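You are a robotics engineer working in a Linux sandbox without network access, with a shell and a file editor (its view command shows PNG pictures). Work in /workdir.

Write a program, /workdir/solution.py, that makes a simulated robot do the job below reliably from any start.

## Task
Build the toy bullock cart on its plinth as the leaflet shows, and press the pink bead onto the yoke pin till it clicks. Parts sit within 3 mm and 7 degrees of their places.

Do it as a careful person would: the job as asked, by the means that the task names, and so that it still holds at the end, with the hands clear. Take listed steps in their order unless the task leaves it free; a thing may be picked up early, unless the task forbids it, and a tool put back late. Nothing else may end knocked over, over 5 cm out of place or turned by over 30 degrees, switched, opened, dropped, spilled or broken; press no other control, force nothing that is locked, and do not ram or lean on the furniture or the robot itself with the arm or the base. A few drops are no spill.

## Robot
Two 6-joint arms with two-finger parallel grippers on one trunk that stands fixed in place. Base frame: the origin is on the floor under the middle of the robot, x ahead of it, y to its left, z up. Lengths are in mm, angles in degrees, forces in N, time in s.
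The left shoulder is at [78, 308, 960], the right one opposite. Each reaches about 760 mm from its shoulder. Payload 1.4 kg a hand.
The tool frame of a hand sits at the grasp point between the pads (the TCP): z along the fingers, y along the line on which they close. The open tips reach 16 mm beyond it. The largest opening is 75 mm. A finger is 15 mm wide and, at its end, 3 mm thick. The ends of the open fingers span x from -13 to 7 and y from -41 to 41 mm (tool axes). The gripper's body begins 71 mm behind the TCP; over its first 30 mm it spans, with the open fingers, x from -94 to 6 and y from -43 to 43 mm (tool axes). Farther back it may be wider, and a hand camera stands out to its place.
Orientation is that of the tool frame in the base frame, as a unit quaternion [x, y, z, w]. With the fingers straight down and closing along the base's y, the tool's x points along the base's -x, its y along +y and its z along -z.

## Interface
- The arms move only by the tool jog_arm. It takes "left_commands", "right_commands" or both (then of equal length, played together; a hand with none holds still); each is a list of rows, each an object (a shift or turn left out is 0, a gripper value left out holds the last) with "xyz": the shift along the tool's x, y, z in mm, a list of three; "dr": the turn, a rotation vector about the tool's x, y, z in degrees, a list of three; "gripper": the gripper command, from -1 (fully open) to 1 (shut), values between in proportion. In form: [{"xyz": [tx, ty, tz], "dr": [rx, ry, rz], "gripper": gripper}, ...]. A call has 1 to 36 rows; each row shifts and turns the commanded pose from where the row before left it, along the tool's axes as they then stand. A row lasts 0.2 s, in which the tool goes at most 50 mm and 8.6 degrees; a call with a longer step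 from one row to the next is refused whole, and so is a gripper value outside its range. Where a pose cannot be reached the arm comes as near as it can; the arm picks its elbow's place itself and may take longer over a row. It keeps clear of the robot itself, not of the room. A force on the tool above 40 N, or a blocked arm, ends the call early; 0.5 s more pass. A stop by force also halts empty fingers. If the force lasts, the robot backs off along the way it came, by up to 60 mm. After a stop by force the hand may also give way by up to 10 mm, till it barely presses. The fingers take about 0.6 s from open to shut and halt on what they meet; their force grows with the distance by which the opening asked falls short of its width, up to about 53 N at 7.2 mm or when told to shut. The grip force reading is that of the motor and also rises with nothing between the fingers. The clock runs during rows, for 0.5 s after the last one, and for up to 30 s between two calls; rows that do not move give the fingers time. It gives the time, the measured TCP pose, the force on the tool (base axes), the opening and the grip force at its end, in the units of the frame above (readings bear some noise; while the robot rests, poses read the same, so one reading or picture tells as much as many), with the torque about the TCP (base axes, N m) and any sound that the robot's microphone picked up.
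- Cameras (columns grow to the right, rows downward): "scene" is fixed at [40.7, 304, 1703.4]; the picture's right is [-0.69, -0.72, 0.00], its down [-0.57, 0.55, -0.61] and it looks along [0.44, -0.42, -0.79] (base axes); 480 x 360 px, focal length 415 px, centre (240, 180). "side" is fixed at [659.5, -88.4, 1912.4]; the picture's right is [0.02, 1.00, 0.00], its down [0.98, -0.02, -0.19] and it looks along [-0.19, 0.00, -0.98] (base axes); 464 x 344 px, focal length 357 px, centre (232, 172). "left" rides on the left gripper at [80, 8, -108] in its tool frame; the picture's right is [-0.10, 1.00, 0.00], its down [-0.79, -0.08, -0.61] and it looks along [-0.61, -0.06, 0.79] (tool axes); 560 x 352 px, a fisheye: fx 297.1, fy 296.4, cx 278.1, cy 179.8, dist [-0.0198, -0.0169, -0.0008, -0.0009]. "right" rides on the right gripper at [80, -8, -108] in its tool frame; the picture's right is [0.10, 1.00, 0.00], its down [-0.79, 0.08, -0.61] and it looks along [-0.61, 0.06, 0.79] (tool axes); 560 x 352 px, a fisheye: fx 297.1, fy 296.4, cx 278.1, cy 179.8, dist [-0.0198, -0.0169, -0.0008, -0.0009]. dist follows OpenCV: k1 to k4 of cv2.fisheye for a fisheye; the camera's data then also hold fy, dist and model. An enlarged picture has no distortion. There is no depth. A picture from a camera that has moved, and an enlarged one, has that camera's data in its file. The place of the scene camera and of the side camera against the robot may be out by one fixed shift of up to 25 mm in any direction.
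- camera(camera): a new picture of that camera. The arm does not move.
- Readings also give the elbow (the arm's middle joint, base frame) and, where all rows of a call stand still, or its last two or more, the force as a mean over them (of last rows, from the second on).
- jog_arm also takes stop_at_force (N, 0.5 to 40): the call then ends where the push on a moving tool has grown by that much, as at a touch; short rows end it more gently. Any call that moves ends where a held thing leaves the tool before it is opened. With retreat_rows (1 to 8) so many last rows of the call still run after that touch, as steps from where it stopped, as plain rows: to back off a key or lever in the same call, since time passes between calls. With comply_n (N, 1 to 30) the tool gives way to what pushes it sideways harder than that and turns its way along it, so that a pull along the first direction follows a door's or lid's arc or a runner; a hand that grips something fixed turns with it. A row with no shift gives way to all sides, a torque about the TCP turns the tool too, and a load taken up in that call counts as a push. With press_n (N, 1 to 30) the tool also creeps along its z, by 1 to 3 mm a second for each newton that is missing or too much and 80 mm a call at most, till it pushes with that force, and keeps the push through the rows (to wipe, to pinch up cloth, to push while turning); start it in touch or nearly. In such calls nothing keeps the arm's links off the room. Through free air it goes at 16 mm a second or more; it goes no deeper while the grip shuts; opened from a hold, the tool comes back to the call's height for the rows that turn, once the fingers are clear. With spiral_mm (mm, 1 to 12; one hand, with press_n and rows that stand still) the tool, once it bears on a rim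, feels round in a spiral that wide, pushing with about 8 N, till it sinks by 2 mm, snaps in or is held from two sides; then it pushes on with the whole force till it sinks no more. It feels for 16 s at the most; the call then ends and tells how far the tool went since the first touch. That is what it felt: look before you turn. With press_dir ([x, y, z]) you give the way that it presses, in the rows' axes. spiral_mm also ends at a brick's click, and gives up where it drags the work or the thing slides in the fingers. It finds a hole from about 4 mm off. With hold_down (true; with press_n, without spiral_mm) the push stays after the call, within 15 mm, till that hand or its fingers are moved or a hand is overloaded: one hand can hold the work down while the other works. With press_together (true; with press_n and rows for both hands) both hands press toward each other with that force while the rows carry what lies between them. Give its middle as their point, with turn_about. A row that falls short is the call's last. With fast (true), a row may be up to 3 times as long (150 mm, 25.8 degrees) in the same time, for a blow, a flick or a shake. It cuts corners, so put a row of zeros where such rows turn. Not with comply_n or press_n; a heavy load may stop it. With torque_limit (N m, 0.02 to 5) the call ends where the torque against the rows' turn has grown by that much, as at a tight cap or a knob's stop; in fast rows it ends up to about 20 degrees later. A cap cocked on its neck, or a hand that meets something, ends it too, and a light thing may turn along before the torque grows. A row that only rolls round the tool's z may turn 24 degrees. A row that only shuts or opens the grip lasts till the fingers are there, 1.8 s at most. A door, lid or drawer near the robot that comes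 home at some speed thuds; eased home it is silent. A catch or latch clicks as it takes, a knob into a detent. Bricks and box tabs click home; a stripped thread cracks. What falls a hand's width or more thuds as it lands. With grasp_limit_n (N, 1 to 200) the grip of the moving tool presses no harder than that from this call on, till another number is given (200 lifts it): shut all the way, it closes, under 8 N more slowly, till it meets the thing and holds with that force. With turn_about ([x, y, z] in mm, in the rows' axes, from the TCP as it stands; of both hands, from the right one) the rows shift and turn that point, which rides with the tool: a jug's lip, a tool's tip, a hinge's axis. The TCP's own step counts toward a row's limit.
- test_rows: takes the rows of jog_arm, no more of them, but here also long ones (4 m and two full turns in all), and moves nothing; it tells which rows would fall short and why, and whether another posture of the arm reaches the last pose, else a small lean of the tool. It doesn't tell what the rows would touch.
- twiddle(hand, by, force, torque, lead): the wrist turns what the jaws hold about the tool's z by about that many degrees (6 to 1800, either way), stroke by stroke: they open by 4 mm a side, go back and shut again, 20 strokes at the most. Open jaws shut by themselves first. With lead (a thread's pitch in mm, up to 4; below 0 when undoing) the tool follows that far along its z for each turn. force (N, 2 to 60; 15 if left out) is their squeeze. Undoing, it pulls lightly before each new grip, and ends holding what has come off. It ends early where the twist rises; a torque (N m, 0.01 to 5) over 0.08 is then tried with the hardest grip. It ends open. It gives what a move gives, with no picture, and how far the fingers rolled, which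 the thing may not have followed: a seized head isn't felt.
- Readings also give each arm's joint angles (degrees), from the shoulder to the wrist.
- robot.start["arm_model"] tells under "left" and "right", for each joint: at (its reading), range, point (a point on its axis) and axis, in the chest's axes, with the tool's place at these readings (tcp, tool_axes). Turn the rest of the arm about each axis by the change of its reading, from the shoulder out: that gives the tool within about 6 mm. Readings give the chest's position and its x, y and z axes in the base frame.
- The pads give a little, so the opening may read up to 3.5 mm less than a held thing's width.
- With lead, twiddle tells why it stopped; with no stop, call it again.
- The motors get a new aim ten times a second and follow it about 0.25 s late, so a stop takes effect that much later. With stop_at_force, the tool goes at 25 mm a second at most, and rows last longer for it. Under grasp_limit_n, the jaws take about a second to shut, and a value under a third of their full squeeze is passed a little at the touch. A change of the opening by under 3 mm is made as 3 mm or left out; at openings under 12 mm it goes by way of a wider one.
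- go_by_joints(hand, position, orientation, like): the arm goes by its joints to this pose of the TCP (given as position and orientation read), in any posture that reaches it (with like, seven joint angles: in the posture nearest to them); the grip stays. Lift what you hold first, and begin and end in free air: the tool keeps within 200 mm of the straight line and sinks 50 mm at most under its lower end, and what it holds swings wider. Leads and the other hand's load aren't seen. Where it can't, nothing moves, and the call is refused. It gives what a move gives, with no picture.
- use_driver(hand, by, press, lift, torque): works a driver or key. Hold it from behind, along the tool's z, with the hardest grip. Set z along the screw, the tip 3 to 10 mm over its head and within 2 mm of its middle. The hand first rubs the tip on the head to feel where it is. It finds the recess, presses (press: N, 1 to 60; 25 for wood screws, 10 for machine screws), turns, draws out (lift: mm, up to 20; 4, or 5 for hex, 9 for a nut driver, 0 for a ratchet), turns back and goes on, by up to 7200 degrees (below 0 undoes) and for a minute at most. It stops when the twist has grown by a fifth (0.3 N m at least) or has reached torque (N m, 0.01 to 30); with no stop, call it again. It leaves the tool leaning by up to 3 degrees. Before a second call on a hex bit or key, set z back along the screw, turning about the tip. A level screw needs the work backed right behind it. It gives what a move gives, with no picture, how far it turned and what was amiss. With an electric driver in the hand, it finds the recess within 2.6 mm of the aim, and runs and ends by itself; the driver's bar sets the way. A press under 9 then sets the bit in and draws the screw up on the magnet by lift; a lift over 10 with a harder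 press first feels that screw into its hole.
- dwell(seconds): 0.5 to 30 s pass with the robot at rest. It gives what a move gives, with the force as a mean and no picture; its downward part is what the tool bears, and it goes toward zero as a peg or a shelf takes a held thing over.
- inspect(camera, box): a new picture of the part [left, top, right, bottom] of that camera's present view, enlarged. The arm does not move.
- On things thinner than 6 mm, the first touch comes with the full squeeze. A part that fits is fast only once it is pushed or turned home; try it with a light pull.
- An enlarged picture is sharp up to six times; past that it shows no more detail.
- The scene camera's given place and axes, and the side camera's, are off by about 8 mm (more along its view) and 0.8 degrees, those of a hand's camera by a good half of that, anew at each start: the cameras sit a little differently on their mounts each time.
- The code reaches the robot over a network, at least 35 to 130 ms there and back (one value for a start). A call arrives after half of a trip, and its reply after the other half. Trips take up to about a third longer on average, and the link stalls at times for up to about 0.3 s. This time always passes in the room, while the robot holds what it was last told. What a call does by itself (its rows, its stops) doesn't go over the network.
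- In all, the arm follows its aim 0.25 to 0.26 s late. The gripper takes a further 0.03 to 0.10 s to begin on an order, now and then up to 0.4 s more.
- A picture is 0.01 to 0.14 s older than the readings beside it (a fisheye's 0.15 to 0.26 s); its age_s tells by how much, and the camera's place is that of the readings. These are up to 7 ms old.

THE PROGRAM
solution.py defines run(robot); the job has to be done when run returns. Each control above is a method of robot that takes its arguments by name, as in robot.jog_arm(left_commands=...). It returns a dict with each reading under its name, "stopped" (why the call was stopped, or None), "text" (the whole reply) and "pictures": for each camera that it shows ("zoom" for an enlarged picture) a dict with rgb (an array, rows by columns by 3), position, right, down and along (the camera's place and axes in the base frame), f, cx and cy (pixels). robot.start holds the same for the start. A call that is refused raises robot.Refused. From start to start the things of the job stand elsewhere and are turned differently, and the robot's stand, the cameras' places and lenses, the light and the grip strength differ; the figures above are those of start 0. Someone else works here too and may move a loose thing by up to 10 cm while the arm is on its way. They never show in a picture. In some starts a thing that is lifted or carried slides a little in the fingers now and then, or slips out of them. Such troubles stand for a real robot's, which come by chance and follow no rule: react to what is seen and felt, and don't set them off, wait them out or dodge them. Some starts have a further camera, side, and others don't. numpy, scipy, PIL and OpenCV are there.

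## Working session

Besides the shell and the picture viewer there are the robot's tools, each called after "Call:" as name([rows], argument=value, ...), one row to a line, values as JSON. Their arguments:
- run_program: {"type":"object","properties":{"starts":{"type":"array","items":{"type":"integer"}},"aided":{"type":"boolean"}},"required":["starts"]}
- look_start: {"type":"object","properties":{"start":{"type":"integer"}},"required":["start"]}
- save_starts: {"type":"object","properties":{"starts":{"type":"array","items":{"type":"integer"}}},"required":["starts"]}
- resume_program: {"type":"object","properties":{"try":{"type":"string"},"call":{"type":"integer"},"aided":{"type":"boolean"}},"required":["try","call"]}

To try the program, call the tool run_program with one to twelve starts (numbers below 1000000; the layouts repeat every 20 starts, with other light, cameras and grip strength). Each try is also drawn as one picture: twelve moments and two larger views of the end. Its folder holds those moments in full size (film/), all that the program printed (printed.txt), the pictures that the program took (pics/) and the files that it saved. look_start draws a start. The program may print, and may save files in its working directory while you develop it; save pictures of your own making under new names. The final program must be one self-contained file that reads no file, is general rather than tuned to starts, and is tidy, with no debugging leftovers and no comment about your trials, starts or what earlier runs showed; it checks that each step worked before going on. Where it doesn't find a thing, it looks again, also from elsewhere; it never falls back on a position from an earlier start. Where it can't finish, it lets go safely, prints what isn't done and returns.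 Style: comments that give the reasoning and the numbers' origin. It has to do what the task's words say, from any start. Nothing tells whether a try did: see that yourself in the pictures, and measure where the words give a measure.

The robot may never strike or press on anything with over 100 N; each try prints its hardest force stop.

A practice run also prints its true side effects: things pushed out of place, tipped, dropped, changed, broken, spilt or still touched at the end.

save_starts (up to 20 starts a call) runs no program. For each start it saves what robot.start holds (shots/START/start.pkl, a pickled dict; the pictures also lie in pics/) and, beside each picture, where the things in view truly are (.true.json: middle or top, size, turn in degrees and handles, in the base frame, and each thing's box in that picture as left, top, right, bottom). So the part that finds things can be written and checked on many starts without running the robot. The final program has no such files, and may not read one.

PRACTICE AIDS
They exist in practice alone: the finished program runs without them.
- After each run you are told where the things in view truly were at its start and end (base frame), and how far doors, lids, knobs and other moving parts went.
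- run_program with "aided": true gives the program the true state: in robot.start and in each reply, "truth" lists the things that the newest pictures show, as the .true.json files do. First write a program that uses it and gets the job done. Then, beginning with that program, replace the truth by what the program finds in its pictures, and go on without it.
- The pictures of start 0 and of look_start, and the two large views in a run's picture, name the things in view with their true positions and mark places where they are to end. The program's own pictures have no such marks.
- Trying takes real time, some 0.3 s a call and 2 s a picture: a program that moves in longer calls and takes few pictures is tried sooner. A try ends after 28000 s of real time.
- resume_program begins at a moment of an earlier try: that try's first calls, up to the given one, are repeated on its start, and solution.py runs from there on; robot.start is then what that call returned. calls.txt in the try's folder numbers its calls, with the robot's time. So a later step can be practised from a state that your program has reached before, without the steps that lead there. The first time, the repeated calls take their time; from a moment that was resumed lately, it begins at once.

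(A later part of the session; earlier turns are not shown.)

```bash
cd /workdir && sed -n 420,600p src/i_job.py; cat src/h_move.py
```

```text
        for the move, for tight room, and for loose parts that would have to be cleared away."""
        world, yaws = self.world, turn(Z, np.arange(-180, 180, 5) * DEG)
        x, y, k = (grid.ravel() for grid in np.meshgrid((0, 12, 25, 45), np.arange(-180, 240, 5), np.arange(len(yaws))))
        edge = world.table.shape.points[:, 0].min() + abs(yaws[k, 0, :2]) @ PLINTH_HALF
        poses = world.table.pose() @ shift(np.c_[edge + x, y, 0 * x]) @ yaws[k]
        rims = np.vstack([carry(thing.pose(), thing.shape.points[::3]) for thing in (world.left_tray, world.right_tray)])
        gaps = outside_cart(carry(inverse(poses), rims[abs(rims[:, 2] - TABLE_TOP - 8) < 4])).min(1)
        costs = 3 + 12 * np.exp(-gaps / 6)
        order = np.argsort(costs + x / 15)
        order = order[gaps[order] > 4]
        order = order[np.unique((k // 3 + 100 * (y // 30))[order], return_index=True)[1]]      # the best of each neighbourhood
        poses, costs = np.vstack([world.plinth.pose()[None], poses[order]]), np.r_[0, costs[order]]
        for part in self.loose_parts():
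            costs += 3 * (outside_cart(carry(inverse(poses) @ part.pose(), part.shape.extremes)).min(1) < 14)
        return poses, costs

    def choose_plinth_place(self):
        """The plinth is loose, and mostly stands where the arms reach it only at full stretch. This imagines the whole
        job done at each of its places, and returns the one where that is easiest; None if that is where it stands."""
        world, hands = self.world, self.hands
        places, costs = self.plinth_places()
        world.plinth_stops, real = places[1::len(places) // 40 + 1], world.remember()
        work = [(world.plinth, Station(None, world.plinth.pose()))] + [
            pair for name, stations in self.steps for pair in zip(world.named(name), stations)]
        picks = [Route(world, hands, part, [], 14).table(Station(None, part.pose(), 12), True).min(-1) for part, _ in work]
        world.scenery = [world.plinth]
        for (part, station), pick in zip(work, picks):
            route = Route(world, hands, part, [], 5)
            tools, copies = (station.pose() @ route.grasps.tools).reshape(-1, 4, 4), route.grasps.tools.shape[1]
            tools, grasps = tools[tools[:, 2, 2] < 0.1], np.flatnonzero(tools[:, 2, 2] < 0.1) // copies
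            crowding = route.room.crowding(tools, route.opening(route.grasps.widths[grasps], station), station.lift())
            moves, best = places @ inverse(world.plinth.pose()), np.full(len(places), 25.0)
            for hand, own in zip(hands, pick):
                # A loose part can be put down and taken anew in any other way.
                anew = np.inf if part in world.racked else Route.REGRASP + (3 if np.isfinite(own).any() else 12)
                totals = crowding + route.grasps.costs[grasps] / 2 + np.minimum(own[grasps], anew)
                order = np.argsort(totals)[:np.sum(totals < 25)]
                order = order[np.unique(np.round(3 * tools[order, :3, 1:3]), axis=0, return_index=True)[1]]     # one for each direction
                best = np.minimum(best, (totals[order] + awkwardness(hand, moves[:, None] @ tools[order], (
                    moves[:, :3, :3] @ station.lift())[:, None], station.upright)).min(1, initial=np.inf))
            best[0] *= part is not world.plinth
            costs += best + best ** 2 / 20      # one hard step is worse than several that are a little awkward
            if part is not world.plinth:
                part.parent, part.local = station.base, station.local
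                world.scenery.append(part)
        world.restore(real)
        log('plinth to', places[costs.argmin()][:3, 3].round(), (rotvec(places[costs.argmin()]) / DEG).round(), 'cost %.0f stay %.0f of %d' % (costs.min(), costs[0], len(costs)))
        return places[costs.argmin()] if costs.argmin() else None

    def place_plinth(self):
        world = self.world
        self.survey()
        place = self.choose_plinth_place()
        world.plinth_place = world.plinth.pose() if place is None else place
        for part in self.loose_parts():
            if outside_cart(carry(inverse(world.plinth_place) @ part.pose(), part.shape.extremes)).min() < 14:
                self.bring(part, None)
        if place is not None:
            self.bring(world.plinth, [Station(None, place)])
        self.plinth_ready = True

    def add_part(self, name, stations):
        free = [station for station in stations if station not in self.fitted]
        parts = [part for part in self.world.named(name) if part not in self.fitted.values()]
        # What is in hand or half fitted comes first; of racked parts the nearest, which frees the way to the others.
        # After repeated failures another one has its turn.
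        parts.sort(key=lambda part: (part.parent not in self.hands + [free[0].base], len(part.grips) // 3, part.middle()[0]))
        part = parts[0]
        self.locate(free[0].base)
        self.locate(part)
        there = [station for station in free if part.parent not in self.hands and station.holds(part)]
        station = there[0] if there else self.bring(part, free)
        part.hand_over(station.base)
        self.fitted[station] = part

    def audit(self):
        """Looks the cart over from near by. A part that two views fail to show in its place, and none does, counts as
        loose again. Returns whether there is no such part."""
        world, unsure, misses, sights = self.world, dict(self.fitted), collections.Counter(), []
        self.locate(world.plinth)
        while unsure and len(sights) < 5:
            parts = list(unsure.values())
            points = np.vstack([around(part.middle(), min(part.shape.reach, 60) + 20) for part in parts])
            camera = self.view(parts, points, (250, 320), 42, sights)
            if camera is None:
                break
            self.shaken(camera.hand)
            for station, part in unsure.items():
                station.assume(part, 0.5, 1.5)
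            support = self.look(camera, points, world.plinth, *parts).support
            for station, part in list(unsure.items()):
                if support.get(part, 0) > part.good - 0.1 and station.holds(part):
                    del unsure[station]
                elif part in support:
                    log('   unsure', part.name, round(support[part], 2), station.miss(part).round(1).tolist(), round(station.tilt(part) / DEG))
                    misses[part] += 1
        firm = {part.name for station, part in self.fitted.items() if station not in unsure}
        amiss = {station: part for station, part in unsure.items() if misses[part] > 1 and self.HELD_BY.get(part.name) not in firm}
        for station, part in amiss.items():
            log('TROUBLE', 'audit', part.name)
            part.checked = False
            del self.fitted[station]
        return not amiss

    def free_hands(self, let_go):
        """Gets both hands into free air; a held part is put down if so wanted."""
        for hand in self.hands:
            if hand.held is not None:
                hand.withdraw(15 * Z)
                hand.held.jolt(1)
            elif Room(self.world).arm_gaps(hand, hand.joints[None], [hand.width])[0] < 8:
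                hand.grip(np.clip(hand.width + 9, 13, OPEN))
                hand.withdraw(-BACK_OFF * hand.pose()[:3, 2])
        for hand in self.hands:
            if hand.held is not None and let_go:
                self.bring(hand.held, None)

    def next_step(self):
        if not self.plinth_ready:
            return 'plinth', self.place_plinth
        for name, stations in self.steps:
            if not all(station in self.fitted for station in stations):
                return name, lambda: self.add_part(name, stations)
        return 'check', self.audit

    def build(self):
        """Does the first step that isn't done, till the finished cart has passed its check. After every second failure
        the part is taken anew, and the cart is checked."""
        failed = False
        while True:
            name, step = self.next_step()
            try:
                if failed:
                    failed, anew = False, self.failures[name] % 2 == 0
                    self.free_hands(anew)
                    if anew and self.fitted and not self.audit():
                        continue
                checkpoint(self)
                passed = step()
                if passed:
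                    return
                if name == 'check':
                    raise Trouble('not all parts are seen in their places')
                self.failures[name] = max(0, self.failures[name] - 2)
            except (Trouble, ValueError) as trouble:        # the latter from a picture with next to nothing in it
                log('TROUBLE', trouble if isinstance(trouble, Trouble) else __import__('traceback').format_exc())
                self.failures[name], failed = self.failures[name] + 1, True
                if self.failures[name] >= self.PATIENCE:
                    raise Trouble(trouble)


def log(*words):
    print(*words)


def checkpoint(job):
    pass


# ---------------------------------------------------------------- getting about, and looking

def around(point, radius):
    return point + radius * SPREAD_OUT


class Robot:
    """Both arms and all cameras, with what is known of the things."""

    PARKED = np.array([75, -5, 95, 80, 0, 0]) * DEG       # the left hand up and out to its side
    APART = 60      # a little nearer to each other, the robot holds the arms back by itself

    def __init__(self, robot):
        self.world = World()
        self.hands = [Hand(self.world, robot, name) for name in ('left', 'right')]
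        self.cameras = [Camera(self.world, robot, name) for name in ('scene', 'side') if name in robot.start['pictures']]
        self.not_at = {name: [] for name in self.world.kinds}      # places that looked right from afar, and weren't

    def other(self, hand):
        return self.hands[hand is self.hands[0]]

    @staticmethod
    def balls(hand, joints, opening):
        """The balls that cover an arm and what it holds, in each of these postures."""
        centres, radii = arm_balls(hand.side, joints, np.full(len(joints), opening))
        tools = link_poses(hand.side, joints)[-1]
        if hand.held is not None:
            points = hand.held.shape.points
            points = np.vstack([points[(steps(100, 1) * len(points)).astype(int)], hand.held.shape.extremes[::2]])
            centres = np.hstack([centres, carry(tools @ hand.held.local, points)])
            radii = np.r_[radii, np.full(len(points), 2)]
        return carry(hand.true_pose(tools) @ inverse(tools), centres), radii

    def gaps_between_arms(self, hand, joints, others=()):
        """For each posture, the gap to the other arm as it stands and in the other postures given."""
        other = self.other(hand)
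        (mine, radii), (theirs, their_radii) = (
            (centres[:, few], radii[few]) for centres, radii in (
                self.balls(hand, joints, OPEN), self.balls(other, np.array([other.joints, *others]), other.width))
            for few in [(radii > 10) | (np.arange(len(radii)) % 6 == 0)])
        gaps = [(cdist(mine.reshape(-1, 3), centres) - their_radii).min(1) for centres in theirs]
        return (np.min(gaps, 0).reshape(len(joints), -1) - radii).min(1)

    def way_to(self, hand, goal, opening):
        """Postures that lead to the goal clear of all things, by raising or unfolding the arm if need be. The other
        arm is in the way only if it holds something. Returns the room to spare, the path and all postures along it."""
        room, best = Room(self.world, hand.held), (-np.inf,)
        detours = [(first, last, 0, 0) for first, last in sorted(itertools.product((0, 6, 13, 22, 34), repeat=2), key=sum)]
        detours += [(up, up, aside, out) for aside, out in ((0, 20), (0, 40), (20, 0), (40, 0), (30, 30)) for up in (0, 13)]
        for first, last, aside, out in detours:
            ends = [joints + DEG * np.array([hand.side * aside, -up, -out, 0, 0, 0])
                    for joints, up in ((hand.joints, first), (goal, last)) if up or aside or out]
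            path = [hand.joints, *np.clip(np.reshape(ends, (-1, 6)), LOWEST - 5 * DEG, HIGHEST), goal]
            joints = np.vstack([np.linspace(a, b, int(abs(b - a).max() / (2 * DEG)) + 2) for a, b in zip(path, path[1:])])
            centres, radii = self.balls(hand, joints, max(opening, hand.width))
            gaps = room.gaps(centres, radii)
            if self.other(hand).held is not None:
                gaps = np.minimum(gaps, self.gaps_between_arms(hand, joints) - self.APART + Room.FAR)
            # Near its ends a way can't be clearer than they are.
            travel = np.r_[0, np.cumsum(np.linalg.norm(np.diff(centres[:, 0], axis=0), axis=1))]
            needed = np.minimum(np.minimum(gaps[0] + 0.15 * travel, gaps[-1] + 0.15 * (travel[-1] - travel)), Room.FAR) - 4
            if (gaps - needed).min() > best[0]:
                best = (gaps - needed).min(), path[1:], joints
            if best[0] >= 0:
                break
        return best

    def travel(self, hand, goal, opening=None, elbow_room=50):
        """Takes an arm through free air to a posture. The other arm makes way, and leaves it that much room there."""
        if not np.all(np.isfinite(goal)):
            raise Trouble('the place is out of reach')
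        _, path, joints = self.way_to(hand, goal, hand.width if opening is None else opening)
        gaps = self.gaps_between_arms(hand, joints)
        if gaps.min() < min(self.APART, gaps[0] - 5) or gaps[-1] < self.APART + elbow_room:
            self.park(self.other(hand))
        hand.go(path, opening=opening)

    def park(self, hand):
        """Takes an empty hand out of the way; a part is never carried beyond the table."""
        goal = self.PARKED * (hand.side, 1, 1, 1, 1, 1)
        if hand.held is None and abs(goal - hand.joints).max() > 5 * DEG:
            hand.go(self.way_to(hand, goal, hand.width)[1])

    def viewpoints(self, hand, target, distances, steep, others):
        """For each direction of sight, the handiest posture in which the arm is clear of all else, with its cost."""
        azimuth, down, distance, roll = (grid.ravel() for grid in np.meshgrid(
            np.arange(-180, 180, 15) * DEG, np.arange(12, 90, 11) * DEG, distances, np.arange(0, 360, 30) * DEG, indexing='ij'))
        # The fingers fill one half of the picture, so the target goes into the other half.
        cameras = (shift(target) @ turn(Z, azimuth) @ turn(Y, down + 90 * DEG) @ turn(Z, roll)
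                   @ shift(-distance[:, None] * Z) @ turn(X, -(10 + distance / 40) * DEG))
        joints = hand.joints_for(cameras @ inverse(hand.camera.local))
        costs = np.nan_to_num(strain(joints) + ((down / DEG - steep) / 25) ** 2 + (distance - distances[0]) / 150
                              + 0.6 * np.linalg.norm(joints - hand.joints, axis=-1), nan=np.inf, posinf=np.inf)
        by_roll = costs.reshape(-1, 12)
        usable = np.flatnonzero(by_roll < np.sort(by_roll)[:, 3:4])
        if len(usable) and self.other(hand).held is not None:
            usable = usable[self.gaps_between_arms(hand, joints[usable], others) > self.APART + 5]
        if len(usable):
            usable = usable[Room(self.world).gaps(*self.balls(hand, joints[usable], OPEN)) > 22]
        best = {(azimuth[k], down[k]): k for k in usable[np.argsort(-costs[usable])]}
        return [(costs[k], hand, joints[k]) for k in best.values()]

    def rank_views(self, hands, target, distances, steep, judge=None, sights=(), others=()):
        """Postures of these hands, if empty, in which the camera looks at the target from about that steeply above
        (degrees), best first. The judge tells the cost of what a camera would see; earlier lines of sight are shunned."""
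        options = sum((self.viewpoints(hand, target, distances, steep, others) for hand in hands if hand.held is None), [])
        ranked, real = [], self.world.remember()
        for cost, hand, joints in sorted(options, key=lambda option: option[0])[:60]:
            if cost < min([option[0] for option in ranked], default=np.inf) or len(ranked) < 4:
                hand.stand(joints, OPEN)
                sight = unit(target - hand.camera.pose()[:3, 3])
                cost += sum(5 * np.exp(-(angle_between(sight, other) / (30 * DEG)) ** 2) for other in sights)
                ranked.append((cost + (0 if judge is None else judge(hand.camera)), hand, joints, sight))
                self.world.restore(real)
        return sorted(ranked, key=lambda option: option[0])

    def take_view(self, ranked, sights):
        """Goes to the first of these views to which there is a clear way. Returns its camera, or None."""
        for _, hand, joints, sight in ranked[:8]:
            if self.way_to(hand, joints, OPEN)[0] > -8:
                self.travel(hand, joints, OPEN, 0)
                sights.append(sight)
                return hand.camera

    def view(self, things, points, distances, steep, sights):
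        """Brings a hand's camera to where a picture of these points shows most of these things."""
        def judge(camera):
            shown = [min(1, e.worth.sum() / 30) for e in self.world.edges(camera.preview(points), things, 50)]
            return 8 * (1 - sum(shown) / len(things))

        target = (points.min(0) + points.max(0)) / 2
        return self.take_view(self.rank_views(self.hands, target, distances, steep, judge if things else None, sights), sights)

    def look(self, camera, points, *focus):
        return self.read(camera.zoom(points), *focus)

    def read(self, picture, *focus):
        """Corrects the belief by a picture. If a thing in focus doesn't fit, the picture is read again, allowing for
        a small and then a large jolt. The picture then tells each thing's support."""
        world, camera = self.world, picture.camera
        things = [thing for thing in world.scenery if isinstance(thing, Thing) and (not focus or thing.large or any(
            np.linalg.norm(thing.middle() - other.middle()) < other.shape.reach + 60 for other in focus))]
        things += [finger for hand in self.hands for finger in hand.fingers if camera.hand is not None]
        before, best, strays = world.remember(), -np.inf, []
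        for jolt in (0, 1, 3):
            for hand in self.hands:     # the joints have some play even at rest
                hand.wander(0.7 + 12 * jolt ** 2 * (hand is camera.hand or hand.held in focus))
            for thing in strays:
                thing.jolt(jolt)
            edges = world.track(picture, things)
            support = {e.thing: e.support for e in edges}
            worth = sum(support.get(thing, world.FAIR) for thing in focus) - 0.03 * jolt
            if worth > best:
                best, picture.support, after = worth, support, world.remember()
                picture.edges, picture.jolt = edges, jolt  # DEV
            world.restore(before)
            strays += [thing for thing in focus if support.get(thing, 1) < thing.good - 0.05 * (jolt > 0) and thing not in strays]
            if all(picture.support.get(thing, 1) >= thing.good - 0.07 * (jolt > 0) for thing in focus):
                break
        world.restore(after)
        return picture

    def allowed(self, thing):
        """Where a thing can be: the trays stand to either side, the leaflet behind."""
        low, high = {'left tray': ((280, 50), (800, 570)), 'right tray': ((280, -600), (800, -80)), 'plinth': ((230, -350), (800, 300)),
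                     'leaflet': ((680, -500), (1100, 500))}.get(thing.name, ((200, -750), (850, 750)))

        def allowed(points):
            fine = np.all((points[..., :2] > low) & (points[..., :2] < high), -1)
            if not thing.large:
                fine = fine & self.world.on_table(points, (8, 40))
            for place in self.not_at[thing.name]:
                fine = fine & (np.linalg.norm((points - place)[..., :2], axis=-1) > 18)
            return fine
        return allowed

    def seek_in(self, pictures, things):
        world = self.world
        all_odds = [Odds(picture, world.scenery) for picture in pictures]
        for thing in things:
            if thing not in world.scenery and world.find(thing, all_odds, self.allowed(thing)):
                # Of a tray, a look from afar is enough.
                thing.checked = thing.large and thing is not world.plinth
                if thing.large:
                    for picture in pictures:
                        world.track(picture, [other for other in world.scenery if other.rides_on(thing)])

    @staticmethod
    def patch(x, y, half_x, half_y):
        return np.array([(x + a, y + b, z) for a in (-half_x, half_x) for b in (-half_y, half_y) for z in (TABLE_TOP, TABLE_TOP + 60)])

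    def search(self, things):
        """Seeks whichever of these things have no known place: with the fixed cameras, then from above with a hand."""
        world = self.world

        def missing():
            return [thing for thing in things if thing not in world.scenery]

        for camera in self.cameras:
            if missing():
                for hand in self.hands:
                    self.park(hand)
                pictures = [self.look(camera, self.patch(520, y, 260, 250)) for y in (-400, -30, 340)]
                wide = camera.zoom(self.patch(620, 0, 400, 700) + 250 * np.outer(np.arange(8) == 7, Z))
                if world.table not in world.scenery:
                    world.see_table(pictures + [wide])
                    self.seek_in(pictures, [world.left_tray, world.right_tray, world.plinth])
                    self.seek_in([wide], [world.leaflet])
                if camera.name == 'scene':      # the things found so far have corrected the camera's place
                    world.see_table(pictures + [wide])
                self.seek_in(pictures, things)
        edge = world.table.pose()[0, 3] + world.table.shape.points[:, 0].min()
        places = [np.array([edge + x, y, TABLE_TOP + 20]) for x in (110, 330) for y in (-480, -240, 0, 240, 480)]
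        while missing() and places:
            # The search spreads from where the thing was last seen or, at first, from the side where such parts are kept.
            first = missing()[0]
            hint = first.middle() if first.local[:3, 3].any() else (500, 350 if first.name in ('linchpin', 'bead') else -450, TABLE_TOP)
            points = self.patch(*places.pop(np.argmin(np.linalg.norm(np.subtract(places, hint), axis=1)))[:2], 140, 150)
            camera = self.view([], points, (300, 360), 70, [])
            if camera is not None:
                self.seek_in([self.look(camera, points)], things)
        return not missing()

    def refind(self, thing, picture, radius):
        """Finds a thing anew near its believed place, however it may lie there."""
        world, place, before = self.world, thing.middle(), self.world.remember()
        end_for_end = shift(thing.shape.middle) @ turn(X, np.pi) @ shift(-thing.shape.middle)
        believed = [(None, thing.pose())] + [(None, thing.pose() @ end_for_end)] * thing.kind.round
        world.hide(thing)
        found = world.find(thing, [Odds(picture, world.scenery)],
                           lambda points: np.linalg.norm((points - place)[..., :2], axis=-1) < radius, believed)
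        if not found:
            world.restore(before)
        thing.checked = found
        return found

    def spot(self, camera, thing, points):
        """Whether a thing shows about where it is believed to be; in doubt it is sought anew around there."""
        picture = self.look(camera, points, thing)
        thing.support = picture.support.get(thing, 0)
        return (thing.support >= thing.good and self.world.overhang(thing) < 4) or self.refind(thing, picture, 20 + thing.shape.reach / 2)

    def inspect_closely(self, thing):
        """Whether the thing is near its believed place. One clear view is enough, or two poor ones that agree."""
        sights, places, reach = [], [], thing.shape.reach
        for _ in range(3):
            points = around(thing.middle(), reach + 40)
            camera = self.view([thing], points, reach + np.array([170, 240, 320]), 70 if thing.parent is None else 50, sights)
            if camera is None:
                break
            if (self.spot(camera, thing, points) if thing.large else self.refind(thing, self.look(camera, points), 45)
                    ) or self.refind(thing, self.look(camera, around(thing.middle(), reach + 120)), 150):
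                agrees = any(np.linalg.norm(thing.middle() - place) < 5 for place in places)
                if thing.support > thing.good - (0.12 if agrees else 0.03):
                    return True
                places.append(thing.middle())
            elif not places and (thing.parent is None or len(sights) > 1):
                break
        return False

    def locate(self, thing):
        """Makes sure, from near by, where and how a thing lies."""
        if isinstance(thing.parent, Thing):
            self.locate(thing.parent)
        for _ in range(5):
            if thing in self.world.scenery and thing.checked:
                return
            if not self.search([thing]):
                break
            thing.checked = self.inspect_closely(thing)
            if not thing.checked:
                self.not_at[thing.name].append(thing.middle())
                self.world.lose(thing)
        self.not_at[thing.name] = []
        if not (thing in self.world.scenery and thing.checked):
            raise Trouble(f'the {thing.name} is nowhere to be seen')
```

```bash
cd /workdir && cat src/f_arm.py
```

```text
# ---------------------------------------------------------------- the arms
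# Joints: heading, shoulder, elbow, wrist pitch, wrist yaw, roll. The lengths are those of the robot's arm model.

UPPER_ARM, FOREARM, WRIST, TOOL = (0, 0, 264), (-60, 0, 245), (0, 0, 74), (44, 0, 166.3)
JOINT_AXES, LINKS = (Z, Y, Y, Y, -X, Z), ((20, 0, 0), UPPER_ARM, FOREARM, WRIST, (0, 0, 0), TOOL)
# The stops, less a margin. With the elbow straighter than this the hand sways for seconds, unseen by the readings.
LOWEST, HIGHEST = np.array([-120, -60, 36, -85, -80, -115]) * DEG, np.array([120, 110, 165, 85, 80, 115]) * DEG
# Friction makes a joint stop this far short of its command after a sudden step, and after a steady move (measured).
BAND, LAG = np.array([[0.26, 1.2, 0.8, 0.7, 0.6, 0.5], [0.27, 1.2, 0.95, 1.1, 0.62, 0.55]]) * DEG
SCATTER = np.array([0.3, 0.25, 0.2, 0.18, 0.12, 0.1]) * DEG         # of a small turn; the first joint also has play
TICK = 0.1 * DEG        # joints are read in such steps
STIFFNESS = np.array([80, 80, 80, 10, 10, 10]) * 1000.0     # N mm a radian; from how joints lag under a known push
HELD_UP = np.array([2.5, 4.5, 4.5, 4.5, 4, 4]) * DEG        # twice the most that a joint falls short in free air
OPEN = 75
GENTLY = 0.1        # of the full speed: 24 mm a second, at which a touch on the table stays far under 40 N


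def link_poses(side, joints):
    """The frames at the shoulder, elbow, wrist pitch, wrist centre (twice) and TCP."""
    pose, poses = shift(60, 300 * side, 960), []
    for axis, link, angle in zip(JOINT_AXES, LINKS, np.moveaxis(joints, -1, 0)):
        pose = pose @ turn(axis, angle) @ shift(link)
        poses.append(pose)
    return poses


def joints_for(side, poses):
    """The joint angles that give these TCP poses, with the elbow up; NaN beyond the arm's reach."""
    x, y, z = np.moveaxis(poses[..., :3, :3], (-1, -2), (0, 1))
    wrist = TOOL[0] * -x + TOOL[2] * -z + np.moveaxis(poses[..., :3, 3] - (60, 300 * side, 960), -1, 0)
    heading = np.arctan2(wrist[1], wrist[0])
    cos, sin = np.cos(heading), np.sin(heading)
    pitch = np.arctan2(cos * z[0] + sin * z[1], z[2]) % (2 * np.pi)
    yaw = np.arcsin(np.clip(cos * z[1] - sin * z[0], -1, 1))
    roll = np.arctan2(cos * x[1] - sin * x[0], cos * y[1] - sin * y[0])
    out = np.hypot(wrist[0], wrist[1]) - LINKS[0][0] - WRIST[2] * np.sin(pitch)
    up, upper, fore = wrist[2] - WRIST[2] * np.cos(pitch), UPPER_ARM[2], np.linalg.norm(FOREARM)
    bend = (out ** 2 + up ** 2 - upper ** 2 - fore ** 2) / (2 * upper * fore)
    bend = np.arccos(np.where(abs(bend) < 1, bend, np.nan))
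    shoulder = np.arctan2(out, up) - np.arctan2(fore * np.sin(bend), upper + fore * np.cos(bend))
    elbow = bend - np.arctan2(FOREARM[0], FOREARM[2])
    return np.stack([heading, shoulder, elbow, pitch - shoulder - elbow, yaw, roll], -1)


def strain(joints):
    """The cost of a posture: 0 well within the joints' ranges, rising toward their ends, infinite beyond."""
    room = np.minimum(joints - LOWEST, HIGHEST - joints) / DEG
    cost = np.sum(np.clip(1 - room / (10, 10, 22, 12, 20, 14), 0, 1) ** 2, -1)
    return np.where(np.all(room > 0, -1), 4 * cost, np.inf)


def camera_pose(data):
    axes = np.c_[data['right'], data['down'], data['along']]
    return frame(Rotation.from_matrix(axes).as_matrix(), data['position'])


class Camera(Node):
    """A camera; its given place is off by a little that stays the same throughout."""

    def __init__(self, world, robot, name, hand=None):
        super().__init__(world, name)
        self.robot, self.hand, self.lens = robot, hand, robot.start['pictures'][name]
        self.mount = camera_pose(self.lens) if hand is None else inverse(hand.reading) @ camera_pose(self.lens)
        self.put(hand, self.mount, *((0.8, 16) if hand is None else (0.5, 3.5)))

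    def box(self, points):
        """The corners of the part of the camera's view that holds these points, as far as they are in it."""
        lens, size = self.lens, np.array(self.lens['rgb'].shape[1::-1])
        seen = carry(inverse(self.pose()), points)
        off_axis = np.minimum(angle_between(seen, Z), 80 * DEG)[:, None]
        pixels = (lens['cx'], lens['cy']) + lens['f'] * unit(seen[:, :2]) * (off_axis if 'dist' in lens else np.tan(off_axis))
        low, high = np.clip(pixels.min(0), 0, size), np.clip(pixels.max(0), 0, size)
        half = np.maximum((high - low) / 2, size / 12)          # it is sharp up to six times
        middle = np.clip((low + high) / 2, half, size - half)
        return np.array([middle - half, middle + half]).astype(int)

    def zoom(self, points):
        return Picture(self.robot.inspect(camera=self.name, box=self.box(points).ravel().tolist())['pictures']['zoom'], self)

    def preview(self, points):
        """The view that a hand's enlarged picture of these points would have."""
        lens, size = self.lens, np.full(2, self.lens['rgb'].shape[1])
        corners = np.array(list(itertools.product(*(self.box(points) - (lens['cx'], lens['cy'])).T))) / lens['f']
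        corners = unit(corners) * np.tan(np.minimum(np.linalg.norm(corners, axis=1, keepdims=True), 1.1))
        focal = size[0] / np.ptp(corners, axis=0).max()
        return View(self, focal, (size - focal * (corners.min(0) + corners.max(0))) / 2, size)


class Hand(Node):
    """An arm. Its node is the true tool frame: the reading, turned and shifted about the TCP (in base axes) by an
    error of which one part lasts and one part wanders as the arm moves."""

    LASTING, WANDERING = np.repeat([3.5 * DEG, 6], 3), np.repeat([1.1 * DEG, 3.5], 3)
    SETTLE = 2      # rows of rest after a move; before that the hand still swings and pictures lag

    def __init__(self, world, robot, name):
        super().__init__(world, name, size=12)
        self.robot, self.side, self.held = robot, 1 if name == 'left' else -1, None
        self.errors, self.reading = np.zeros(12), None
        world.spread[self.slots, self.slots] = np.diag(np.r_[self.LASTING, self.WANDERING] ** 2)
        self.fingers = [Node(world, 'finger', finger_shape(side), 0) for side in (1, -1)]
        palm = Node(world, 'palm', palm_shape(), 0)
        self.limbs = [Node(world, 'limb', Shape([rod('unknown', -np.array(link), (0, 0, 0), 50)], 30, 30), 0) for link in LINKS[1:4]]
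        for node in self.fingers + [palm]:
            node.parent = self
        self.body = self.fingers + [palm] + self.limbs
        world.scenery += self.body
        world.hands.append(self)
        self.take_in(robot.start)
        self.camera = Camera(world, robot, name, self)
        self.band, self.lag = BAND.copy(), LAG.copy()
        self.lose_aim()

    def motion(self):
        motion = np.zeros((6, len(self.belief.spread)))
        motion[:, self.slots] = np.tile(adjoint(shift(self.local[:3, 3])), 2)
        return motion

    def correct(self, step):
        self.errors = self.errors + step
        self.local = self.true_pose(self.reading)

    def true_pose(self, reading, sign=1):
        """The true pose at a reading, or with sign -1 the reading at a true pose."""
        error = sign * (self.errors[:6] + self.errors[6:])
        return frame(turn(error[:3])[:3, :3] @ reading[..., :3, :3], reading[..., :3, 3] + error[3:])

    def joints_for(self, poses):
        return joints_for(self.side, self.true_pose(poses, -1))

    def wander(self, travel):
        """The wandering error is renewed over some 200 mm of travel."""
        keep, slots, spread = np.exp(-travel / 200), slice(self.slots.start + 6, self.slots.stop), self.belief.spread
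        spread[slots] *= keep
        spread[:, slots] *= keep
        spread[slots, slots] += np.diag(self.WANDERING ** 2 * (1 - keep ** 2))
        self.errors = self.errors * np.repeat([1, keep], 6)

    def stand(self, joints, width):
        """Sets the arm's frames to a posture, a real or an imagined one."""
        poses = link_poses(self.side, joints)
        if self.reading is not None:
            step = inverse(self.reading) @ poses[-1]
            self.wander(np.linalg.norm(step[:3, 3]) + 200 * np.linalg.norm(rotvec(step)))
        self.joints, self.width, self.reading, self.local = joints, width, poses[-1], self.true_pose(poses[-1])
        for finger, side in zip(self.fingers, (1, -1)):
            finger.local = shift(0, side * width / 2, 0)
        for limb, pose in zip(self.limbs, poses[1:]):
            limb.local = pose

    def take_in(self, reply):
        """Takes the pose from the joints' readings; the reading of the pose itself has more noise."""
        heading, shoulder, _, elbow, pitch, yaw, roll = np.array(reply[self.name + '_joint angles']) * DEG
        self.stand(np.array([-self.side * heading, shoulder, elbow, pitch, self.side * (yaw - 90 * DEG), -self.side * roll]),
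                   reply[self.name + '_grip_width'])

    def lose_aim(self):
        """The aim is the posture to which the motors pull. It can't be read, only reckoned from the rows sent (which
        add up to aim + bias) and from where the joints stop. Once the robot has set it by itself, that starts anew."""
        self.aim, self.bias, self.aim_known = self.joints.copy(), np.zeros(6), np.zeros(6, bool)

    def rows(self, aims, paces):
        """Rows that take the aim through these postures, straight in the joints and at such shares of the full speed."""
        joints, self.aim = [self.aim + self.bias], aims[-1]
        for aim, pace in zip(np.add(aims, self.bias), np.broadcast_to(paces, len(aims))):
            for count in itertools.count(1):
                poses = link_poses(self.side, np.linspace(joints[-1], aim, count + 1))[-1]
                moves = inverse(poses[:-1]) @ poses[1:]
                size = max(np.linalg.norm(moves[:, :3, 3], axis=1).max() / 48, np.linalg.norm(rotvec(moves), axis=1).max() / (8.4 * DEG))
                if size < pace:
                    break
            joints += list(np.linspace(joints[-1], aim, count + 1)[1:])
        poses = link_poses(self.side, np.array(joints))[-1]
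        moves = inverse(poses[:-1]) @ poses[1:]
        return [{'xyz': xyz, 'dr': dr} for xyz, dr in zip(moves[:, :3, 3].tolist(), (rotvec(moves) / DEG).tolist())]

    def send(self, rows):
        """Plays rows."""
        for first in range(0, len(rows), 36):
            try:
                reply = self.robot.jog_arm(**{self.name + '_commands': rows[first:first + 36]})
            except self.robot.Refused as refusal:
                self.lose_aim()
                raise Trouble(f'a move was refused: {refusal}')
            if self.held is not None and any(sound in str(reply.get('heard')) for sound in ('snap', 'click')):
                self.held.must_click = False
            stopped = reply['stopped'] or next((key for key in reply if 'out of reach' in key), None)
            if stopped and self.held is not None:
                reply = self.robot.dwell(seconds=0.6)       # if the part is gone, the fingers show it by then
            for hand in self.belief.hands:      # an arm at rest creeps, too
                hand.take_in(reply)
            if stopped:
                self.lose_aim()
            for hand in self.belief.hands:
                hand.check_hold()
            if stopped:
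                raise Trouble(f'a move of the {self.name} arm ended early: {stopped}')

    def check_hold(self):
        """Fingers that lose a part shut all the way."""
        if self.held is not None and self.width < 1.5:
            part, self.held = self.held, None
            part.hand_over(None)
            part.local, part.checked = self.belief.settle(part.shape, part.local), False
            raise Trouble(f'the {part.name} slipped out of the {self.name} hand')

    def relax(self, *rows):
        """Takes the aim back to the joints, so that the arm no longer pushes; then plays these rows."""
        self.send(self.rows([self.joints], 1) + list(rows))

    def go(self, path, pace=1.0, opening=None, free=True):
        """Goes through these postures. Each joint's aim leads by what friction takes in its direction, and by nothing
        where it is to stand; at a slow pace that lead is taken up first, so that the joints start together.
        A free move is one that should touch nothing."""
        aims, last, far = [self.aim], self.joints, np.sum(abs(np.diff([self.joints, *path], axis=0))) > 15 * DEG
        paces = []
        for joints, speed in zip(path, np.broadcast_to(pace, len(path))):
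            change = joints - last
            ways = np.sign(change) * (abs(change) > TICK)
            if speed < 1 and np.any(abs(last + 0.9 * ways * self.band - aims[-1]) > 0.6 * self.band):
                aims.append(last + 0.9 * ways * self.band)
                paces.append(max(speed, 0.4))
            aims.append(joints + ways * self.lag)
            paces.append(speed)
            last = joints
        rows = self.rows(aims[1:], paces) + [{} for _ in range(self.SETTLE if far else 1)]
        if opening is not None:
            rows[0]['gripper'] = 1 - 2 * opening / OPEN
        self.send(rows)
        if free and (self.held is None or not self.held.large):       # under the plinth's weight the arm sags
            if self.aim_known.all() and np.any(abs(last - self.joints) > HELD_UP):
                log('      held up', ((last - self.joints) / DEG).round(1))
                self.relax()
                self.lose_aim()
                raise Trouble(f'something holds the {self.name} arm up')
            known = self.aim_known
            self.learn_friction(self.lag, LAG, ways * (abs(change) > 3 * TICK), last - self.joints, 0.25)
            # A bias that outlasts long moves is a fault in the sum of the rows.
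            self.bias = self.bias * np.where(known, 0.7 if far else 1, 0.1)

    def learn_friction(self, band, usual, ways, miss, gain):
        """A joint that falls short has its aim elsewhere than reckoned, or a wider band. The bias is bounded,
        since it may just as well be a touch that holds the joint back."""
        most = np.where(self.aim_known, 2, 6) * DEG
        bias = np.clip(self.bias + abs(ways) * np.where(self.aim_known, gain, 0.8) * miss, -most, most)
        band[:] = np.clip(band + 0.3 * gain * self.aim_known * ways * miss, 0.7 * usual, 1.4 * usual)
        self.aim, self.bias, self.aim_known = self.aim + self.bias - bias, bias, self.aim_known | (ways != 0)

    def nudge(self, change):
        """Turns some joints a little while friction holds the rest. From rest a joint jumps by half a degree at least,
        so smaller turns are made by a pulse of one row: the drive passes on 0.6 of that, and the joint makes 0.7 of
        what lies beyond its band. Returns False if the joints act as though the hand had met something."""
        start, ways, small = self.joints, np.sign(change), abs(change) < 0.65 * DEG
        change = np.where(small, change, change - 0.15 * DEG * ways)        # going too far would cost more
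        lead = np.where(small, (change / 0.7 + ways * self.band) / 0.6, change + ways * self.band)
        aims = [start + lead, start + ~small * lead, start + ~small * change]
        if np.any(abs(self.aim - start) > 0.5 * self.band):
            aims.insert(0, start)
        self.send(self.rows(aims, 1))
        miss = start + change - self.joints + 0.5 * TICK * ways * (self.joints == start)
        if np.any(self.aim_known & (abs(miss) > 1.3 * DEG + 0.15 * abs(change))):
            log('      nudge blocked', (miss / DEG).round(1))
            self.relax()
            return False
        self.learn_friction(self.band, BAND, ways, miss / np.where(small, 0.7, 1), np.where(small, 0.45, 0.25))
        return True

    def line(self, start, end):
        """Postures along the straight line between two true poses."""
        count = int(np.linalg.norm(end[:3, 3] - start[:3, 3]) / 30) + 1
        shares = np.arange(1, count + 1) / count
        path = self.joints_for(shift(np.outer(shares, end[:3, 3] - start[:3, 3])) @ start @ turn(rotvec(inverse(start) @ end), shares))
        # Planning keeps a margin that may be used up here.
        if not np.all((path > LOWEST - np.array([3, 3, 10, 3, 6, 3]) * DEG) & (path < HIGHEST + 3 * DEG)):
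            raise Trouble(f'the {self.name} arm does not reach')
        return list(path)

    def slide(self, *poses, pace=0.6, **options):
        """Goes to true poses in straight lines, all at one pace or each at its own."""
        lines = list(map(self.line, (self.pose(), *poses), poses))
        self.go(sum(lines, []), np.repeat(np.broadcast_to(pace, len(poses)), [len(line) for line in lines]), **options)

    def withdraw(self, move, pace=0.4):
        """Gets away from a touch by that shift or, where the arm can't do so, by rising from the shoulder."""
        try:
            path = self.line(self.pose(), shift(move) @ self.pose())
        except Trouble:
            path = [self.joints - np.eye(6)[1] * np.linalg.norm(move) / 450]
        self.go(path, pace, free=False)

    def rates(self, points):
        """How points that ride on the tool move as each joint turns (joints, points, 3)."""
        places = carry(self.true_pose(link_poses(self.side, self.joints + 1e-4 * np.eye(7, 6))[-1]), points)
        return (places[:6] - places[6]) / 1e-4

    def leader(self, points, way):
        """The joint that moves these points most nearly along that line, and by how much for each radian."""
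        rates = self.rates(points).mean(1)
        joint = np.argmax(abs(unit(rates[:5]) @ way))
        return joint, rates[joint] @ way

    def fewest_turns(self, points, miss, tolerance, way=None):
        """The change of joints that makes up for the miss of these points best, counting the scatter and the tilt that
        each joint brings. If a way is given, the joint that leads along it is free, and only the miss across it counts."""
        rates, free = self.rates(points), [] if way is None else [self.leader(points, way)[0]]
        if way is not None:     # it matters less that the points arrive together
            rates, miss = (v - 0.6 * ((v - v.mean(-2, keepdims=True)) @ way)[..., None] * way for v in (rates, miss))
        best = (np.inf, None)
        for count in range(4):
            for joints in itertools.combinations([joint for joint in range(6) if joint not in free], count):
                joints, change = list(joints), np.zeros(6)
                change[joints + free] = np.linalg.lstsq(rates[joints + free].reshape(-1, miss.size).T, miss.ravel(), 1e-6)[0]
                left = np.linalg.norm(miss - np.tensordot(change, rates, 1), axis=1).max()
                if count == 0 and left < tolerance:
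                    return change, True
                tilt = np.linalg.norm([change[0], change[1:4].sum(), change[4], 0.4 * change[5]]) / DEG
                scatter = ((SCATTER ** 2 + (0.15 * change) ** 2) * dot(rates, rates).mean(1) + 0.02) @ (abs(change) > TICK / 2)
                cost = left ** 2 + 0.15 * (scatter + tilt ** 2)
                if count and cost < best[0]:
                    best = cost, change
        return best[1], False

    def trim(self, points, targets, tolerance, way=None, gap=0):
        """Brings points that ride on the tool to their targets, step by step and with as few joints as will do,
        while friction holds the others. With a way (outward), they stop about that gap short of the targets, where
        one joint alone can take them on: its path is then free of scatter. Returns how far they were moved (infinite
        after a touch)."""
        start = carry(self.pose(), points)
        for _ in range(6):
            change, done = self.fewest_turns(points, targets - carry(self.pose(), points), tolerance, way)
            if way is not None:
                joint, rate = self.leader(points, way)
                change[joint] += gap / rate
                change[joint] *= not -gap < change[joint] * rate < 0.55 * gap
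                done = done and change[joint] == 0
            log('      trim', (targets - carry(self.pose(), points)).round(1).tolist(), (change / DEG).round(2), done)
            if done:
                break
            if not self.nudge(change * (abs(change) > 0.3 * TICK)):
                return np.inf
        return np.linalg.norm(carry(self.pose(), points) - start, axis=1).max()

    def led_on(self, points, way, distance):
        """The posture in which the leading joint alone has moved these points that far along the way."""
        joint, rate = self.leader(points, way)
        return self.joints + np.eye(6)[joint] * distance / rate

    def stab(self, points, targets, way, depth):
        """Takes the points on by the leading joint alone till they are 3 mm past the targets, then straight on."""
        entered = self.led_on(points, way, np.mean((targets - carry(self.pose(), points)) @ way) - 3)
        pose = self.true_pose(link_poses(self.side, entered)[-1])
        end = shift(np.mean(targets - carry(pose, points), 0) - depth * way) @ pose
        self.go([entered] + self.line(pose, end), GENTLY, free=False)

    def bear(self, point, loads):
        """Bears on what the hand touches with each load in turn: a force (N) at that point of the tool and a torque
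        (N mm) about it, in base axes. The wrist is so soft that an aim which merely lay beyond the touch would bend it;
        instead each joint's aim leads by its share of the load."""
        tools = self.true_pose(link_poses(self.side, self.joints + 1e-4 * np.eye(7, 6))[-1]) @ shift(point)
        rates = np.c_[tools[:6, :3, 3] - tools[6, :3, 3], rotvec(tools[:6] @ inverse(tools[6]))] / 1e-4
        leads = np.asarray(loads) @ rates.T / STIFFNESS
        leads += self.band * np.clip(3 * leads / self.band, -1, 1)
        self.send(self.rows(list(self.joints + leads), 0.35) + [{}])

    def grip(self, opening):
        self.relax({'gripper': 1 - 2 * opening / OPEN}, {})
```

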